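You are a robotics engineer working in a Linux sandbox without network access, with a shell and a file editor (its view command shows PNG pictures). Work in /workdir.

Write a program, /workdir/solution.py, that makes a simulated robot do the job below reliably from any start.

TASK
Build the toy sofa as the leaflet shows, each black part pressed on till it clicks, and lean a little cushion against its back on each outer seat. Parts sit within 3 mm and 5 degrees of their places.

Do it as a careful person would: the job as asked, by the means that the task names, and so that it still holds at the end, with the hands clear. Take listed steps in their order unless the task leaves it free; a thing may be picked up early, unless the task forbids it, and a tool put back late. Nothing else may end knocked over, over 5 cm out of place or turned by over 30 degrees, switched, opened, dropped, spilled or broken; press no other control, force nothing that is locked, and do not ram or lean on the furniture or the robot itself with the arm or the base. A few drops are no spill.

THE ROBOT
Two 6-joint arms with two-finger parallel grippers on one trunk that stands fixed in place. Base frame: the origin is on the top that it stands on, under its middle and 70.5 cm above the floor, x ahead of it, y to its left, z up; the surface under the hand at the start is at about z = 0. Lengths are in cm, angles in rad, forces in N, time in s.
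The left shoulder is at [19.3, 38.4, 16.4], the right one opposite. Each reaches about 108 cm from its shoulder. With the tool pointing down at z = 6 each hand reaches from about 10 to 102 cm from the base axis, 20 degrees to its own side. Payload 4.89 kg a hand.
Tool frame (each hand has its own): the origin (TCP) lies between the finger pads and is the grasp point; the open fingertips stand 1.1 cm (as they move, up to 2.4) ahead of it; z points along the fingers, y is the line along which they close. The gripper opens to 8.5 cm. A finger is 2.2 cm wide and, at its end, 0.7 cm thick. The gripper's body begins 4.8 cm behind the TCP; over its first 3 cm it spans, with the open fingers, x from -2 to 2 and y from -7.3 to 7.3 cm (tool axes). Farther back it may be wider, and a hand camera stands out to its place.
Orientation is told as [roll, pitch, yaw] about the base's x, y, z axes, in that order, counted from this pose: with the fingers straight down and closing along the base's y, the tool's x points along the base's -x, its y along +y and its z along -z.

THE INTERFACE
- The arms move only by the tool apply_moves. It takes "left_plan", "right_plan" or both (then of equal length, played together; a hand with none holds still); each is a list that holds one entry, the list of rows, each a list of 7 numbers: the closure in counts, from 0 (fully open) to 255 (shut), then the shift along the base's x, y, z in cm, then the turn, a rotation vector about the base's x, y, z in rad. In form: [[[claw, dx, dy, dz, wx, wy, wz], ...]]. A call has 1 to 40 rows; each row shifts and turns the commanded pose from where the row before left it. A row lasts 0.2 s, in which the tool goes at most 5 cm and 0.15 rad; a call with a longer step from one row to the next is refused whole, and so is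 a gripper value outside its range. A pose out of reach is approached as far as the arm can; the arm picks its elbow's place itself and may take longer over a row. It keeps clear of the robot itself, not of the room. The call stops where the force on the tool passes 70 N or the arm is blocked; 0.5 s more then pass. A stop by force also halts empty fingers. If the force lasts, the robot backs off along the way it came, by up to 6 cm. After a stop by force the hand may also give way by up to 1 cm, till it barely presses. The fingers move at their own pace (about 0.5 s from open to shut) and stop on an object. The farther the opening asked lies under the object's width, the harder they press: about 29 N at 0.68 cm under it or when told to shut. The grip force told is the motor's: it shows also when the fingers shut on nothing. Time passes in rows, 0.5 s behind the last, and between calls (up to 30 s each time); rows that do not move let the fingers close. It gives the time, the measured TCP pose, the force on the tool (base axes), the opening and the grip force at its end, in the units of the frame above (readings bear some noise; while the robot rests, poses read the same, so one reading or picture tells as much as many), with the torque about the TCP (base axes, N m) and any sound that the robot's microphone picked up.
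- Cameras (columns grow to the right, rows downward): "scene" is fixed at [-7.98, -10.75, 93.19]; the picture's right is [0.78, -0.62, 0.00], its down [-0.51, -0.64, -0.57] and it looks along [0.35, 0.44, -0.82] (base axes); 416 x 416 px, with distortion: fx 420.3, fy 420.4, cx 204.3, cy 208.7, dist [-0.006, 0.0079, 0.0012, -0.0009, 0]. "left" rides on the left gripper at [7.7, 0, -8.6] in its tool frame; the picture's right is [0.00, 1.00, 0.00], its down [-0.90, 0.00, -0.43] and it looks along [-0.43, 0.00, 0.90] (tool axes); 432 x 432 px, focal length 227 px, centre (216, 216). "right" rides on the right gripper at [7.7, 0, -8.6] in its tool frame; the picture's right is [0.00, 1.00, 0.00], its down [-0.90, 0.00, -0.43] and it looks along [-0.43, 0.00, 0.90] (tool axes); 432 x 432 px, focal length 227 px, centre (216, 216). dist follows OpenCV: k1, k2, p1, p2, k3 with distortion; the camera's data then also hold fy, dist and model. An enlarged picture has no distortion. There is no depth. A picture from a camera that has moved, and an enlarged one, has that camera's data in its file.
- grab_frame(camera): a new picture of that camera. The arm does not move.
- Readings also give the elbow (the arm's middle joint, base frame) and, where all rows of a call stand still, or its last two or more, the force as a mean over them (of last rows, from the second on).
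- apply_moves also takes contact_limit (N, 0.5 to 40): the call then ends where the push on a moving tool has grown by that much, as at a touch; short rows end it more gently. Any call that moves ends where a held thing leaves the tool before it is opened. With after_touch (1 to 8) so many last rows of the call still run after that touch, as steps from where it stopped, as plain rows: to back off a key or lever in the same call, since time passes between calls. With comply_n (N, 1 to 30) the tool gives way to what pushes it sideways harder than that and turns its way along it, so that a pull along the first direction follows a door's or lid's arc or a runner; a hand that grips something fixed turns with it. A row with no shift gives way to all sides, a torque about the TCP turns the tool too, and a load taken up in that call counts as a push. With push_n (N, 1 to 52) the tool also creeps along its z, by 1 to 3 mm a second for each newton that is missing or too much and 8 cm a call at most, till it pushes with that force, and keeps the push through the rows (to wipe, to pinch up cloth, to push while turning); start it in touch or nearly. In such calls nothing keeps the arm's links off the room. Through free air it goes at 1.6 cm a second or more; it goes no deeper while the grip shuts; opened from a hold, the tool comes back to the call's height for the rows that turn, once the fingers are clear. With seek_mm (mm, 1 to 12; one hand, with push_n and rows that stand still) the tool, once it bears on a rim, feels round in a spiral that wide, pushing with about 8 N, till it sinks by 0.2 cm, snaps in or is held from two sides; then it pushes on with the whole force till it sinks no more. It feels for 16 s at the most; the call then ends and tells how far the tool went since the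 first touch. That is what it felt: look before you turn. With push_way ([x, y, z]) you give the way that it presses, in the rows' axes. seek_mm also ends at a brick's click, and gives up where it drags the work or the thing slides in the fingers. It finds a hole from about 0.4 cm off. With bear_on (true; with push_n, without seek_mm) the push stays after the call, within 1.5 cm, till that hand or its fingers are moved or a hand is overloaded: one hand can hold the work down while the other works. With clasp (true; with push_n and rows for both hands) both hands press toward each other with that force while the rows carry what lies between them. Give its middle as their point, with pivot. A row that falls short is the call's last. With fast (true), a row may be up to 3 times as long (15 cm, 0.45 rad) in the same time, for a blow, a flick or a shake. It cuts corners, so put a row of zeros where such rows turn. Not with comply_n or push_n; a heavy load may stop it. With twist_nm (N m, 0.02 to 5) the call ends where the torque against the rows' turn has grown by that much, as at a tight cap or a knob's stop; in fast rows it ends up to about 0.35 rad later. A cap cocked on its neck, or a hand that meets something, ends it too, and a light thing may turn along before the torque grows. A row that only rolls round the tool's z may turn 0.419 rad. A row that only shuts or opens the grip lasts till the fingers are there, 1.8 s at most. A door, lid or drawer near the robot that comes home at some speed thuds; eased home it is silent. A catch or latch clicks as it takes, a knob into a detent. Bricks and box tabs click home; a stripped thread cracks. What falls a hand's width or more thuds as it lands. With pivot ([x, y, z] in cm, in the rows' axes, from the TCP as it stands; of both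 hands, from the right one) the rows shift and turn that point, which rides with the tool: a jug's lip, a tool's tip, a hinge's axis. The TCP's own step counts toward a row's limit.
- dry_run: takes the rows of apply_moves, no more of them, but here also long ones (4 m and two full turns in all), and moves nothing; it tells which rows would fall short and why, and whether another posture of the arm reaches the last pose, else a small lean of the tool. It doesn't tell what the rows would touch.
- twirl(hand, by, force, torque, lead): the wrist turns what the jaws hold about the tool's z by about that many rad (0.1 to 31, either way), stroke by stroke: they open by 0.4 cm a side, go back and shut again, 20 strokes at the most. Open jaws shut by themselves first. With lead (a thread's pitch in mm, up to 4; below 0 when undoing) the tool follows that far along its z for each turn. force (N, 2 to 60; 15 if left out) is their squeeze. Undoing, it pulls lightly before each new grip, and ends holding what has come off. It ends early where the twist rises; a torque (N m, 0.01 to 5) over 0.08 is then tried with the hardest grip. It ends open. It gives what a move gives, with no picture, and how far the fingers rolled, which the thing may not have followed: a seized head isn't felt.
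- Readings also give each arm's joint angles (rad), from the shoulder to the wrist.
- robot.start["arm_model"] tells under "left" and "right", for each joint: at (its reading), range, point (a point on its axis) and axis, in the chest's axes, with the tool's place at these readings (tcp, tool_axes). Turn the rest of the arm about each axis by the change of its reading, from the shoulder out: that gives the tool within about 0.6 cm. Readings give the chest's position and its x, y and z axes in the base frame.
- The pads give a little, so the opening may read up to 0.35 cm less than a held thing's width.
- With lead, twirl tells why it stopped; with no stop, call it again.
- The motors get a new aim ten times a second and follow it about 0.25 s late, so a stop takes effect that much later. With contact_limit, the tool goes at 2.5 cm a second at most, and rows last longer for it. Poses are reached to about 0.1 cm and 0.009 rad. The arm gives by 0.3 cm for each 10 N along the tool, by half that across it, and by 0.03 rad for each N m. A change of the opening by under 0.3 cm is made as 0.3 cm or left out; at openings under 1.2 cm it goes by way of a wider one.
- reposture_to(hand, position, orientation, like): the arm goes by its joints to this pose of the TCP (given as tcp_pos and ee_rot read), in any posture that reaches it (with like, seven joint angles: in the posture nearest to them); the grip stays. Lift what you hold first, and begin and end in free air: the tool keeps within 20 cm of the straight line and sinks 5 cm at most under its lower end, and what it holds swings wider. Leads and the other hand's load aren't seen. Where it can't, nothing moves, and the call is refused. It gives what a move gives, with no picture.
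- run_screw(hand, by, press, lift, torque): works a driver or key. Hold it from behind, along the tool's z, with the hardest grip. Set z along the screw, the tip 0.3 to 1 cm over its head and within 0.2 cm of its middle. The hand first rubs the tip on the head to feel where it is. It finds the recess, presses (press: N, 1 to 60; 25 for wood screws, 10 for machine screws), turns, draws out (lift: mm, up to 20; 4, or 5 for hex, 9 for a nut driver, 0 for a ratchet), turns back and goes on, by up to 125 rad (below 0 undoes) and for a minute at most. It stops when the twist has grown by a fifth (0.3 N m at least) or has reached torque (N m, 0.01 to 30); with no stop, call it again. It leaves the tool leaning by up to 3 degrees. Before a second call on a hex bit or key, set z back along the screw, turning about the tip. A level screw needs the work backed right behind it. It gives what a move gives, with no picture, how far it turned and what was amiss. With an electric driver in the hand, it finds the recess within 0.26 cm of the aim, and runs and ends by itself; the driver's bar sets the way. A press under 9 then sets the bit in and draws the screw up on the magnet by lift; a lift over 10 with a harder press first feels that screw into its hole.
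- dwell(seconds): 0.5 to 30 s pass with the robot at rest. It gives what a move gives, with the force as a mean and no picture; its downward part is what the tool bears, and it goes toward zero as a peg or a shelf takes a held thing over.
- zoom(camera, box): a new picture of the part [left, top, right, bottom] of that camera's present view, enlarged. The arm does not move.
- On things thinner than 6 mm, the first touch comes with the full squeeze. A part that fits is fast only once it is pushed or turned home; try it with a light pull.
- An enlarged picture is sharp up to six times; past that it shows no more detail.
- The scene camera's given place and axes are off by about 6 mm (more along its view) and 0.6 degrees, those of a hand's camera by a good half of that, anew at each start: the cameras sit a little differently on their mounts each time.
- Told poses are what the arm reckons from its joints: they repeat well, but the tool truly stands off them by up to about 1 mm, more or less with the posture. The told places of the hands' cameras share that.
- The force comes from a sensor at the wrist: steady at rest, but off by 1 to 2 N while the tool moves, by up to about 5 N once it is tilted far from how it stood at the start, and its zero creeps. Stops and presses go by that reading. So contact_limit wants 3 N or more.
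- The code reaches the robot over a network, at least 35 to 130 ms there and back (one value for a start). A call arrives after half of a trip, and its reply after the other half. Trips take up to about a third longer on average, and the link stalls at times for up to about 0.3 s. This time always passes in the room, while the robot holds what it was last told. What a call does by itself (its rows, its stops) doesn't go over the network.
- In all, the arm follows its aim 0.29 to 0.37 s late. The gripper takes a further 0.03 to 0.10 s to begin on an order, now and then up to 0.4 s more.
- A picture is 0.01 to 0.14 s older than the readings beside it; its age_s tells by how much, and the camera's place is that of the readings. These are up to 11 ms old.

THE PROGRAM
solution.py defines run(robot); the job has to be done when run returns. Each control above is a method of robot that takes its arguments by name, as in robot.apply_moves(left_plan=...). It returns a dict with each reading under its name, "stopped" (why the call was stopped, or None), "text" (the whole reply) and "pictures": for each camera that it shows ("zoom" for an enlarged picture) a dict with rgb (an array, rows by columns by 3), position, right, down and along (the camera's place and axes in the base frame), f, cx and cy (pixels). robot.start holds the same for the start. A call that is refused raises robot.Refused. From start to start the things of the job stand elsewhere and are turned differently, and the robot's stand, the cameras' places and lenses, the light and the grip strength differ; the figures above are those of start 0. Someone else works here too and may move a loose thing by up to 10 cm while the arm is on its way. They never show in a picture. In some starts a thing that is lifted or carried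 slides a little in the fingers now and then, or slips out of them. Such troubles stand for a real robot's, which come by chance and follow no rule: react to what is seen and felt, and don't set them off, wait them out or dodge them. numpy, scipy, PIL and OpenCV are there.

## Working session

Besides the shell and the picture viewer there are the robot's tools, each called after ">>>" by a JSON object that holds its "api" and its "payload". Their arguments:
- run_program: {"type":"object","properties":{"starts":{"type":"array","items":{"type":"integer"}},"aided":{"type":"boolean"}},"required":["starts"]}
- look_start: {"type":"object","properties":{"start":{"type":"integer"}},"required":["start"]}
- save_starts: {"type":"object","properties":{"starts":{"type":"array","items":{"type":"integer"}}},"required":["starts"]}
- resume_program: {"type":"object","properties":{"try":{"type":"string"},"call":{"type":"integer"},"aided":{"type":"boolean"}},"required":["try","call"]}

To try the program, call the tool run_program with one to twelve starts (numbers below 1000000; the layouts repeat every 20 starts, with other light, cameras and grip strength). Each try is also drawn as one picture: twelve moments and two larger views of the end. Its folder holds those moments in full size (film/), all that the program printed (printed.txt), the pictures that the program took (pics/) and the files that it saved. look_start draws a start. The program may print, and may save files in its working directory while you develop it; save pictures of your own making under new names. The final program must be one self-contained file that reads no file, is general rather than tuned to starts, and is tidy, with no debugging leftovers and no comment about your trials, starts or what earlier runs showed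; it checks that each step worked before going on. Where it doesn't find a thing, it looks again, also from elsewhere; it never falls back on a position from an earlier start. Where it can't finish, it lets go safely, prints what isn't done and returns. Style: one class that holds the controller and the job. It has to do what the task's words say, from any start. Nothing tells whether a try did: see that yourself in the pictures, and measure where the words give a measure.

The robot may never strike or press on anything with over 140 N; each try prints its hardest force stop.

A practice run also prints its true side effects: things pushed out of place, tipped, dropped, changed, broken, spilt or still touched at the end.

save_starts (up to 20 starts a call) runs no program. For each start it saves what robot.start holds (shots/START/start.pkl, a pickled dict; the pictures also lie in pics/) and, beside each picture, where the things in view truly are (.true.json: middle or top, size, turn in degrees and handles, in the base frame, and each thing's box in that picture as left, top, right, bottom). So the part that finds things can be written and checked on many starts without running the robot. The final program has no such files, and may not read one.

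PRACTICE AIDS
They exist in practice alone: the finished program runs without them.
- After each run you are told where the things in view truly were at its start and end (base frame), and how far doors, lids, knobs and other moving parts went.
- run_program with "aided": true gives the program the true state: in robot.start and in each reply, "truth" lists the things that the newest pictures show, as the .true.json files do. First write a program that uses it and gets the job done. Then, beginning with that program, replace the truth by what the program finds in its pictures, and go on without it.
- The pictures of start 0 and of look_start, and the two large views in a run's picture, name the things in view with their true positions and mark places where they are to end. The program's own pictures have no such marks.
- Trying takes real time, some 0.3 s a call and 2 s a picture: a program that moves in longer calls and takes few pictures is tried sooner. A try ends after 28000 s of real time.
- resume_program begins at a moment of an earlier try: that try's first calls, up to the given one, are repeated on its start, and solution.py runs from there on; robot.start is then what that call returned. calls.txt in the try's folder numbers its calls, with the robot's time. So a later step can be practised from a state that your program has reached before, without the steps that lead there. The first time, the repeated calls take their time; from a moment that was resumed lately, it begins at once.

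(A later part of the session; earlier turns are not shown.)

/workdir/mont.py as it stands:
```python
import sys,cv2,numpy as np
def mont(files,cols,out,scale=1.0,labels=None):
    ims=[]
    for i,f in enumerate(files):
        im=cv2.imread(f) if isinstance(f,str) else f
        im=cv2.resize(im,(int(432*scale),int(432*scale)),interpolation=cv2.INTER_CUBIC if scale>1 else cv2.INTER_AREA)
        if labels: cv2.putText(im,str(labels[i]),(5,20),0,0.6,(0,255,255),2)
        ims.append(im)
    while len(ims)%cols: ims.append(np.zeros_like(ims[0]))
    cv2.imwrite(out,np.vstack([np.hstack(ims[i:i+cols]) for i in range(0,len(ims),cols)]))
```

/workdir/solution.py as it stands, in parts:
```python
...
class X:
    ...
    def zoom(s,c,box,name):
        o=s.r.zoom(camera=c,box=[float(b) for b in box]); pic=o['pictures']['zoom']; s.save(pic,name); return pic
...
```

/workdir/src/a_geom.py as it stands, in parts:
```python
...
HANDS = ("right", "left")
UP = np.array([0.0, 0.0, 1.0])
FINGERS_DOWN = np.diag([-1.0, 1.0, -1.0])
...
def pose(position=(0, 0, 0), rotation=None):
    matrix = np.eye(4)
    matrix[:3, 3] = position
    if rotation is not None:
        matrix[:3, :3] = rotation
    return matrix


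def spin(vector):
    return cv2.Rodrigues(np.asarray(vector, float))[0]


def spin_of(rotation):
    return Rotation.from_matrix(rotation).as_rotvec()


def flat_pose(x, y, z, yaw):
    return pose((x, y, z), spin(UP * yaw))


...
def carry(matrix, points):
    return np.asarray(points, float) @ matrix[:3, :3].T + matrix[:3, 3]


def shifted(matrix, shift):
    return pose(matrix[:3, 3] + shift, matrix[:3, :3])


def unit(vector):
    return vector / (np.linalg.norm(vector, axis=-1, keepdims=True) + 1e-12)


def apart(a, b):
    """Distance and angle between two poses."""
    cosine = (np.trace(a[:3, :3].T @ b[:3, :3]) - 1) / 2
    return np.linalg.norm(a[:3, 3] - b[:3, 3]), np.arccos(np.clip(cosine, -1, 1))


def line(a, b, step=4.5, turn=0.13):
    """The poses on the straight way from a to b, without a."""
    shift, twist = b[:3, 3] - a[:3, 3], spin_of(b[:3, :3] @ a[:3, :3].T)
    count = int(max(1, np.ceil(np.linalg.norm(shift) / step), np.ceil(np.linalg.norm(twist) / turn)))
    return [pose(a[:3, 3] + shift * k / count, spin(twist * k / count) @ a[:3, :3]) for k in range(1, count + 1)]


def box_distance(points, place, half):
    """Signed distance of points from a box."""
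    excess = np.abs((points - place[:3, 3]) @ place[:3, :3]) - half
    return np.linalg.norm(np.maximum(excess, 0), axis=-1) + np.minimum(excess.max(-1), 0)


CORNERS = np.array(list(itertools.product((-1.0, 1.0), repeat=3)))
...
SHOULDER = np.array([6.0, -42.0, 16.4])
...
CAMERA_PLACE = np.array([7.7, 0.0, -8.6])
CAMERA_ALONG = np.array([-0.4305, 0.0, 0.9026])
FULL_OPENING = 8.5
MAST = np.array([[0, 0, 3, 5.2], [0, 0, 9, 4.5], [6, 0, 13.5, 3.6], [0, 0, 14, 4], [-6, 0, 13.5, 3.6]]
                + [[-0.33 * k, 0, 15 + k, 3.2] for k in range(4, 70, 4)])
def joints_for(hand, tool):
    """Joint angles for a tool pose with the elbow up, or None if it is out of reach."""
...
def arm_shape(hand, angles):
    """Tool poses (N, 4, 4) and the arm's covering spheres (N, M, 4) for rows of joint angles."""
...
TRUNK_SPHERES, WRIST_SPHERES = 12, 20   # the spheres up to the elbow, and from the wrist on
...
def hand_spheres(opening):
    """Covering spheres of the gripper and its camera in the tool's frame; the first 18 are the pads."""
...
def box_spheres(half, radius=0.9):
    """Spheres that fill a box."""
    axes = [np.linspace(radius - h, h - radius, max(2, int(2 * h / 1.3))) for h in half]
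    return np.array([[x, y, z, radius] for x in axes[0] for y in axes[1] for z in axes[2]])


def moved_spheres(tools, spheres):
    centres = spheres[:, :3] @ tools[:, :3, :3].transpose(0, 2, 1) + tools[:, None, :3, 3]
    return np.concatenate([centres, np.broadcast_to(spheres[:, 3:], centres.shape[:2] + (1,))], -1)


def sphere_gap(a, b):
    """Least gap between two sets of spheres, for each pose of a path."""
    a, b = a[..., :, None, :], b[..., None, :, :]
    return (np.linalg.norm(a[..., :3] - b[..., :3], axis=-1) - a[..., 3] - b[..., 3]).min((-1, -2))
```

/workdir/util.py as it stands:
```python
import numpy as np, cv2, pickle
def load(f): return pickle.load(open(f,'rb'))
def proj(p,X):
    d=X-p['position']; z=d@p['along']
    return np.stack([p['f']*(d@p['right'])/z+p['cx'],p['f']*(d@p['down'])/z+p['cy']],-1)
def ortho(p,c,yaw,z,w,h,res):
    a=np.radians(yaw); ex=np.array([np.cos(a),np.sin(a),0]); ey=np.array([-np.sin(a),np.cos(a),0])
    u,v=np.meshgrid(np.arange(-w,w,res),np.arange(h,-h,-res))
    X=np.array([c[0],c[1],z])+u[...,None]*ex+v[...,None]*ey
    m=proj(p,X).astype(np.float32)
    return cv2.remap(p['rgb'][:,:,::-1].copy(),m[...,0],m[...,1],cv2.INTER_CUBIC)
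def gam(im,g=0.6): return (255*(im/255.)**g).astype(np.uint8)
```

```bash
cd /workdir; cat > src/d_motion.py <<'E'


class Trouble(Exception):
    """A step did not work; the job looks again and tries anew."""


class SofaBuilder:
    """Controls the two arms and does the job."""

    def __init__(self, robot):
        self.robot = robot
        self.now = dict(robot.start)
        self.opening = {hand: FULL_OPENING for hand in HANDS}   # as last asked for
        self.mount = {hand: np.zeros(6) for hand in HANDS}      # each camera's error on its mount
        self.load = {hand: None for hand in HANDS}              # the part that each hand holds
        self.things = []
        self.zone = None
        self.heard = ""

    # ------------------------------------------------------------ readings and plain moves

    def tool(self, hand):
        turn = Rotation.from_euler("xyz", self.now[hand + "_ee_rot"]).as_matrix()
        return pose(self.now[hand + "_tcp_pos"], turn @ FINGERS_DOWN)

    def joints(self, hand):
        return np.delete(self.now[hand + "_joint angles"], 2)

    def width(self, hand):
        return self.now[hand + "_grip_width"]

    def rows(self, hand, poses):
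        claw = int(round(255 * (1 - self.opening[hand] / FULL_OPENING)))
        return [[claw, *(b[:3, 3] - a[:3, 3]).tolist(), *spin_of(b[:3, :3] @ a[:3, :3].T).tolist()]
                for a, b in zip([self.tool(hand)] + poses, poses)]

    def follow(self, hand, poses, rest=0, **options):
        """Moves the tool through the poses; gives the reason if the move was stopped."""
        rows = self.rows(hand, poses + (poses[-1:] or [self.tool(hand)]) * rest)
        for first in range(0, len(rows), 40):
            reply = self.robot.apply_moves(**{hand + "_plan": [rows[first:first + 40]]}, **options)
            self.now.update(reply)
            self.heard += str(reply.get("heard", ""))
            if reply["stopped"]:
                return reply["stopped"]
        return None

    def set_opening(self, hand, opening):
        self.opening[hand] = float(np.clip(opening, 0, FULL_OPENING))
        return self.follow(hand, [], rest=2)

    # ------------------------------------------------------------ keeping clear

    def body(self, hand, angles=None, opening=None, grip=None):
        """Spheres of an arm and of its hand with what it holds; grip is (part, its pose in the tool)."""
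        tools, arm = arm_shape(hand, self.joints(hand) if angles is None else angles)
        spheres = hand_spheres(min(self.width(hand), FULL_OPENING) if opening is None else opening)
        if grip is not None:
            filling = box_spheres(grip[0].half)
            spheres = np.vstack([spheres, np.c_[carry(grip[1], filling[:, :3]), filling[:, 3]]])
        return arm, moved_spheres(tools, spheres)

    def obstacles(self, without=()):
        return [(thing.pose @ pose(middle), half) for thing in self.things
                if not any(thing is other for other in without) for middle, half in solids(thing)]

    def room_gap(self, spheres):
        """Gap to what may stand outside the zone in which the parts lie: toys, the leaflet, a curtain."""
        x, y, z, radius = np.moveaxis(spheres, -1, 0)
        if self.zone is None:
            return (z - radius - TALLEST_THING).min(-1)
        outside = (spheres[..., :2] @ self.zone.normals.T - self.zone.limits).max(-1)
        above = z - np.clip(15 + 0.9 * outside, 15, TALLEST_THING)
        beside = np.minimum(np.maximum(self.zone.left + 9 - y, 23 - x), self.zone.left + 22 - y)
        return (np.minimum(np.maximum(-outside, above), beside) - radius).min(-1)

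    def clearance(self, hand, angles, opening, boxes, grip=None, margin=0.0, other_arm=True):
        """For each row of joint angles, the room that is left beyond the margin."""
        arm, gripper = self.body(hand, angles, opening, grip)
        moving = np.concatenate([arm[:, TRUNK_SPHERES:], gripper], 1)
        every = np.concatenate([arm[:, 3:TRUNK_SPHERES], moving], 1)
        gap = (every[..., 2] - every[..., 3]).min(-1)
        for place, half in boxes:
            gap = np.minimum(gap, (box_distance(every[..., :3], place, half) - every[..., 3]).min(-1))
        front = np.concatenate([arm[:, -2:], gripper], 1)
        other = HANDS[hand == "right"]
        fixed = np.concatenate(self.body(other), 1)[0]
        gaps = [gap - margin, self.room_gap(moving), sphere_gap(every, MAST) - 0.5,
                sphere_gap(every, fixed if other_arm else fixed[:5]) - 1.0,
                sphere_gap(front, arm[:, :WRIST_SPHERES]) - 0.3,
                sphere_gap(arm[:, WRIST_SPHERES + 1:], arm[:, :TRUNK_SPHERES])]
        return np.min(gaps, 0)

    def grip_of(self, hand):
        part = self.load[hand]
        return None if part is None else (part, part.in_tool)

    # ------------------------------------------------------------ ways through the air

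    def route(self, hand, goal):
        """Tool poses of a free way to the goal, or None."""
        start, end = self.joints(hand), joints_for(hand, goal)
        if end is None:
            return None
        boxes, grip = self.obstacles([self.load[hand]]), self.grip_of(hand)
        opening = self.width(hand) if grip else max(self.width(hand), self.opening[hand])

        def room(angles):
            return self.clearance(hand, angles, min(opening, FULL_OPENING), boxes, grip, margin=1.2)

        def raised(tool, by):
            outward = unit(np.r_[(tool[:2, 3] - SHOULDER[:2] * [1, 1 if hand == "right" else -1]), 0])
            return [angles for angles in (joints_for(hand, shifted(tool, UP * by + outward * by * k))
                                          for k in (0, 0.4, -0.5)) if angles is not None][:1]

        needed = min(0.0, room(np.array([start, end])).min()) - 0.15
        choices = [[]]
        for by in (3, 7, 12, 20):
            first, last = raised(self.tool(hand), by), raised(goal, by)
            choices += [first, last, first + last]
        for by in (5, 15):
            first, last = raised(self.tool(hand), by), raised(goal, by)
            for share in (0.0, 0.5, 1.0):
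                blend = start + (end - start) * share
                high = np.array([blend[0], 0.1, 1.35, 1.45, np.pi / 2, blend[5]])
                choices.append(first + [high] + last)
        for between in choices:
            stations = [start] + between + [end]
            pieces = []
            for a, b in zip(stations, stations[1:]):
                tools = arm_shape(hand, np.linspace(a, b, 9))[0]
                shift, turn = np.max([apart(p, q) for p, q in zip(tools, tools[1:])], 0) * 8
                pieces.append(np.linspace(a, b, 2 + int(max(shift / 3.8, turn / 0.13, np.abs(b - a).max() / 0.16)))[1:])
            angles = np.vstack(pieces)
            halfway = (angles + np.vstack([start, angles[:-1]])) / 2
            if room(angles).min() >= needed and room(halfway).min() >= needed:
                return list(arm_shape(hand, angles)[0][:-1]) + [goal]
        return None

    def reachable(self, hand, poses):
        """Asks the robot whether it would get through the poses."""
        stride = len(poses) // 38 + 1
        reply = self.robot.dry_run(**{hand + "_plan": [self.rows(hand, poses[::-1][::stride][::-1])]})
        return "fall short" not in reply["text"] or reply["text"].startswith("no ")

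    def travel(self, hand, goal, then=(), rest=2):
        """Goes to the goal on a free way; False, without moving, if there is none or `then` is out of reach."""
        way = self.route(hand, goal)
        if way is None or not self.reachable(hand, way + list(then)):
            return False
        stopped = self.follow(hand, way, rest=rest)
        if stopped:
            raise Trouble(f"the {hand} hand was stopped on its way: {stopped}")
        return True

    def picture(self, hand, around=None):
        """A picture of a hand's camera, enlarged around the given points."""
        if around is None:
            reply = self.robot.grab_frame(camera=hand)
        else:
            pixels = project(nominal_view(self.tool(hand)), around)
            half = np.clip(np.ptp(pixels, axis=0).max() / 2 + 6, 36, 216)
            u, v = np.clip((pixels.min(0) + pixels.max(0)) / 2, half, 432 - half)
            reply = self.robot.zoom(camera=hand, box=[float(k) for k in (u - half, v - half, u + half, v + half)])
        self.now.update(reply)
        data = reply["pictures"][hand if around is None else "zoom"]
        bodies = [np.concatenate(self.body(side), 1)[0] for side in HANDS if side != hand]
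        return make_view(data, hand, self.tool(hand), self.width(hand), self.mount[hand],
                         np.vstack(bodies + [self.body(hand)[0][0, :WRIST_SPHERES], MAST]))
E
cat > collect.py <<'E'
TALLEST_THING=28.0
import pickle
def solids(t): return [(np.zeros(3),t.half)]
def nominal_view(T):
    a=CAMERA_ALONG; Rc=T[:3,:3]@np.stack([[0,1,0],np.cross(a,[0,1,0]),a],1)
    return Record(place=carry(T,CAMERA_PLACE),axes=Rc,f=226.6,centre=np.array([215.5,215.5]))
def project(v,X):
    d=(X-v.place)@v.axes; return d[...,:2]/d[...,2:]*v.f+v.centre
def make_view(data,hand,tool,width,mount,spheres): return dict(data=data,hand=hand,tool=tool,width=width,spheres=spheres)
def down(x,y,z,yaw=0,pitch=0): return pose((x,y,z),spin(UP*yaw)@spin([0,pitch,0])@FINGERS_DOWN)
def run(robot):
    b=SofaBuilder(robot); log=open('log.txt','w'); truth={}; shots=[]
    def note(r):
        for t in r.get('truth',[]): truth[(t['name'],tuple(np.round(np.array(t['centre'])/3)))]=t
    note(robot.start)
    def shot(h,tag,around=None):
        v=b.picture(h,around); v['tag']=tag; shots.append(v); note(b.now)
    def go(h,T):
        w=b.route(h,T)
        if w is None: print('noroute',h,T[:3,3].round(),file=log); return False
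        r=robot.dry_run(**{h+'_plan':[b.rows(h,w[::-1][::len(w)//38+1][::-1])]})
        if 'would fall short' in r['text']: print('dry',h,T[:3,3].round(),r['text'],file=log); return False
        s=b.follow(h,w,rest=2); print('ok',h,len(w),np.round(apart(T,b.tool(h)),3),s,r['text'][:60],file=log); return True
    for h in HANDS: b.follow(h,line(b.tool(h),shifted(b.tool(h),[-3,0,38-b.tool(h)[2,3]])))
    for T in (down(42,32,38,0,.1),down(30,36,38,np.pi/2,.1),down(29,35,38,0,.1)):
        if go('left',T): shot('left','survey')
    for T in (down(45,10,38,0,.1),down(24,8,38,0,.1),down(24,-18,38,0,.1),down(45,-18,38,0,.1)):
        if go('right',T): shot('right','survey')
    fr=[t for t in truth.values() if 'frame' in t['name']][0]
    if fr['centre'][1]>20:
        for T in (down(32,62,38,0,.1),down(16,68,38,0,.1)):
            if go('left',T): shot('left','survey')
    job=[t for t in truth.values() if t['name'].startswith('toy') and 'leaflet' not in t['name']]
    for t in job:
        s=np.array(t['size'])/2
        if t['tilt']==90: s=s[[2,1,0]] if 'arm' in t['name'] else s[[0,2,1]]
        b.things.append(Record(name=t['name'],pose=flat_pose(*t['centre'],np.radians(t['yaw'])),half=s))
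    pts=np.vstack([carry(t.pose,CORNERS*t.half) for t in b.things])[:,:2]; pts=np.vstack([pts,pts*[0,1]])
    an=np.arange(16)*np.pi/8; N=np.c_[np.cos(an),np.sin(an)]
    b.zone=Record(normals=N,limits=(pts@N.T).max(0)+6,left=pts[:,1].max()+2)
    parks={'right':down(36,-38,42),'left':down(29,35,48) if fr['centre'][1]<20 else down(22,66,45)}
    rng=np.random.default_rng(int(fr['centre'][0]*10)); done={id(t):0 for t in b.things}
    for h in HANDS:
        o=HANDS[h=='right']; go(o,parks[o])
        for t in sorted(b.things,key=lambda t:t.pose[1,3]):
            if h=='right' and t.pose[1,3]>(12 if fr['centre'][1]<20 else 31): continue
            az0=rng.uniform(0,6.28); last=None
            for az in az0+np.arange(12)*np.pi/6*5:
                if done[id(t)]>=2: break
                if last is not None and abs((az-last+np.pi)%(2*np.pi)-np.pi)<1: continue
                big=t.half.max()>6
                for pitch in (0,-.25,.25,-.5):
                    T=down(0,0,0,az,pitch); ray=T[:3,:3]@spin([0,.2 if big else .05,0])@CAMERA_ALONG
                    T[:3,3]=t.pose[:3,3]-ray*(28 if big else 23)-T[:3,:3]@CAMERA_PLACE
                    q=joints_for(h,T)
                    if q is None or b.clearance(h,q,8.5,b.obstacles(),margin=1.5)[0]<0: continue
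                    if go(h,T):
                        shot(h,(t.name,t.pose[:3,3].tolist()),carry(t.pose,CORNERS*(t.half+1.2))); done[id(t)]+=1; last=az; break
    print([(t.name[-5:],done[id(t)]) for t in b.things if done[id(t)]<2],len(job))
    go('left',parks['left'])
    pickle.dump(dict(shots=shots,truth=list(truth.values())),open('data.pkl','wb')); log.close()
E
cat src/a_geom.py src/d_motion.py collect.py > solution.py
```

```text
(no output)
```

>>> {"api": "run_program", "payload": {"starts": [0,2], "aided": true}}

```text
start 0: the program ran to its end; ended at 149 s after 96 calls; force stops 0; side effects: none; picture: runs/005_start0/film.png
truly, at the start (base frame, cm): toy sofa frame middle [30.6, 30.7, 1.8], turned -156.0 degrees; toy cushion middle [47.5, 16.5, 2.8], turned -90.0 degrees; toy cushion middle [47.5, 9.1, 2.8], turned -90.0 degrees; toy sofa seat middle [23.4, 11.4, 1.5], turned -86.0 degrees; toy sofa seat middle [32.1, 14.2, 1.5], turned -89.0 degrees; toy sofa seat middle [40.8, 11.4, 1.5], turned -92.0 degrees; toy sofa arm middle [6.5, 75.3, 1.1], turned -174.0 degrees; toy sofa arm middle [22.6, 44.7, 1.1], turned -132.0 degrees; toy sofa back middle [33.0, 62.5, 4.2], turned -90.0 degrees; toy head roll middle [23.7, 57.6, 1.7], turned 127.0 degrees; teal fish ball middle [47.8, 68.4, 5.2], turned -90.0 degrees; tray of sofa arms middle [28.0, 62.5, 0.7], turned -90.0 degrees; yellow stacking ring middle [50.0, -2.5, 6.1], turned -90.0 degrees; pink and blue spiky ball middle [53.6, 76.9, 5.9], turned 13.0 degrees; orange stacking ring middle [50.0, -2.5, 4.3], turned -90.0 degrees; green stacking ring middle [36.5, -1.5, 0.9], turned -90.0 degrees
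truly, at the end (base frame, cm): toy sofa frame middle [30.6, 30.7, 1.8], turned -156.0 degrees; toy cushion middle [47.5, 16.5, 2.8], turned -90.0 degrees; toy cushion middle [47.5, 9.1, 2.8], turned -90.0 degrees; toy sofa seat middle [23.4, 11.4, 1.5], turned -86.0 degrees; toy sofa seat middle [32.1, 14.2, 1.5], turned -89.0 degrees; toy sofa seat middle [40.8, 11.4, 1.5], turned -92.0 degrees; toy sofa arm middle [6.5, 75.3, 1.1], turned -174.0 degrees; toy sofa arm middle [22.6, 44.7, 1.1], turned -132.0 degrees; toy sofa back middle [33.0, 62.5, 4.2], turned -90.0 degrees; toy head roll middle [23.7, 57.6, 1.7], turned 127.0 degrees; small spray bottle trigger middle [51.9, -61.0, 18.0], turned to -0.0 degrees (shut 0.0, open 20.0); music box crank middle [52.1, -48.9, 10.7], turned to -0.0 degrees (shut 0.0, open 360.0); shape sorter lid middle [46.3, -21.5, 8.9], turned to -0.0 degrees (shut 0.0, open 115.0); music box drum middle [52.1, -42.3, 6.5], turned to -0.0 degrees (shut 0.0, open 360.0); green hexagon block middle [30.8, -29.9, 1.9], turned -39.0 degrees; toy glockenspiel middle [30.0, -47.0, 1.3], turned -90.0 degrees
truly, parts that move: shape sorter lid turns from 0 (shut) to 115 (open) degrees: -0 at the start, -0 to -0 on the way, -0 at the end; left birch drawer slides from 0 (shut) to 304 (open) mm: 0 at the start, 0 to 0 on the way, 0 at the end; music box crank turns from 0 (shut) to 360 (open) degrees: -0 at the start, -0 to -0 on the way, -0 at the end; music box drum turns from 0 (shut) to 360 (open) degrees: -0 at the start, -0 to -0 on the way, -0 at the end; top grey drawer slides from 0 (shut) to 296 (open) mm: 0 at the start, 0 to 0 on the way, 0 at the end; small spray bottle trigger turns from 0 (shut) to 20 (open) degrees: -0 at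 the start, -0 to -0 on the way, -0 at the end
[] 10

start 2: the program ran to its end; ended at 143 s after 90 calls; force stops 0; side effects: none; picture: runs/005_start2/film.png
truly, at the start (base frame, cm): toy sofa frame middle [29.5, 2.4, 1.8], turned 168.0 degrees; toy cushion middle [42.5, -18.5, 2.8], turned -90.0 degrees; toy cushion middle [42.5, -25.9, 2.8], turned -90.0 degrees; toy sofa seat middle [19.1, -21.0, 1.5], turned 29.0 degrees; toy sofa seat middle [27.9, -18.5, 1.5], turned -176.0 degrees; toy sofa seat middle [35.8, -23.6, 1.5], turned -92.0 degrees; toy sofa arm middle [20.7, 40.5, 1.6], turned -112.0 degrees; toy sofa arm middle [20.0, 20.9, 1.6], turned -99.0 degrees; toy sofa back middle [28.4, 29.1, 4.2], turned -98.0 degrees; toy head roll middle [22.9, 28.2, 1.7], turned -39.0 degrees; toy sofa leaflet middle [59.2, -6.7, 13.3], turned -91.0 degrees; green and orange spiky ball middle [52.9, 31.9, 5.9], turned 11.0 degrees; teal fish ball middle [42.8, 33.4, 5.2], turned -90.0 degrees; grey plush raccoon middle [66.9, 27.6, 9.0]; pink and blue spiky ball middle [48.5, 41.9, 5.9], turned 13.0 degrees; yellow stacking ring middle [45.0, -37.5, 6.1], turned -90.0 degrees
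truly, at the end (base frame, cm): toy sofa frame middle [29.5, 2.4, 1.8], turned 168.0 degrees; toy cushion middle [42.5, -18.5, 2.8], turned -90.0 degrees; toy cushion middle [42.5, -25.9, 2.8], turned -90.0 degrees; toy sofa seat middle [19.1, -21.0, 1.5], turned 29.0 degrees; toy sofa seat middle [27.9, -18.5, 1.5], turned -176.0 degrees; toy sofa seat middle [35.8, -23.6, 1.5], turned -92.0 degrees; toy sofa arm middle [20.7, 40.5, 1.6], turned -112.0 degrees; toy sofa arm middle [20.0, 20.9, 1.6], turned -99.0 degrees; toy sofa back middle [28.4, 29.1, 4.2], turned -98.0 degrees; toy head roll middle [22.9, 28.2, 1.7], turned -39.0 degrees; yellow stacking ring middle [45.0, -37.5, 6.1], turned -90.0 degrees; shape sorter lid middle [41.3, -56.5, 8.9], turned to -0.0 degrees (shut 0.0, open 115.0); orange stacking ring middle [45.0, -37.5, 4.3], turned -90.0 degrees; red stacking ring middle [45.0, -37.5, 2.5], turned -90.0 degrees; ring stacker middle [45.0, -37.5, 7.2], turned -90.0 degrees; green stacking ring middle [31.5, -36.5, 0.9], turned -90.0 degrees
truly, parts that move: left birch drawer slides from 0 (shut) to 304 (open) mm: 0 at the start, 0 to 0 on the way, 0 at the end; shape sorter lid turns from 0 (shut) to 115 (open) degrees: -0 at the start, -0 to -0 on the way, -0 at the end; top grey drawer slides from 0 (shut) to 296 (open) mm: 0 at the start, 0 to 0 on the way, 0 at the end
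[] 10
```

```bash
cd /workdir; grep -v '^ok' runs/005_start*/log.txt | cut -c1-250; grep '^ok' runs/005_start0/log.txt | head -5; python3 -c "
from mont import *
from util import *
d=load('runs/005_start0/data.pkl')
mont([s['data']['rgb'][:,:,::-1].copy() for s in d['shots'] if s['tag']=='survey'][:9],3,'v/a.png',1)
"
```

```text
runs/005_start0/log.txt:dry right [31. 27. 20.] right hand would fall short: row 21 (row 21: the arm would meet the other arm; short by 0.1 cm and 0.105 rad; no clear posture reaches the last pose from here; it does with the tool turned by [-0.017, 0
runs/005_start2/log.txt:dry left [21. 36. 14.] left hand would fall short: row 21 (row 21: the arm would meet the robot's body; short by 0.7 cm and 0.122 rad; no clear posture reaches the last pose from here; it does with the tool turned by [-0.017, 
ok left 14 [0.112 0.005] None every row is in reach
ok left 13 [0.089 0.004] None every row is in reach
ok left 13 [0.084 0.003] None every row is in reach
ok right 4 [0.014 0.002] None every row is in reach
ok right 6 [0.032 0.002] None every row is in reach
```

View /workdir/v/a.png

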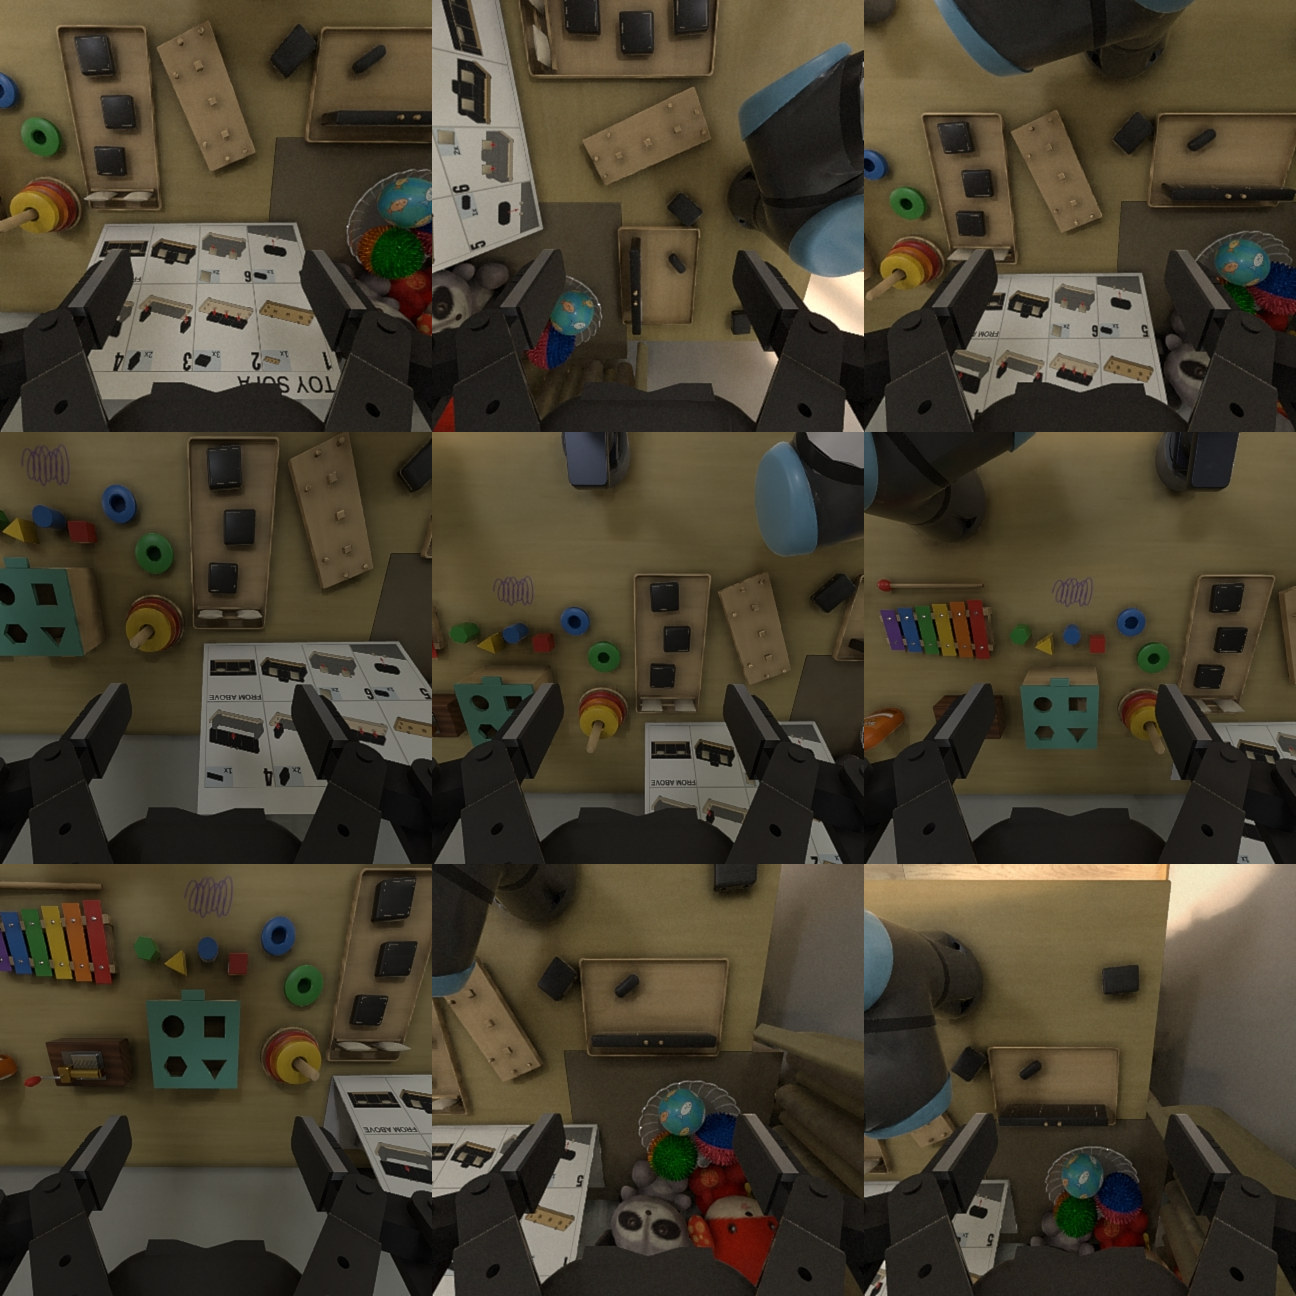

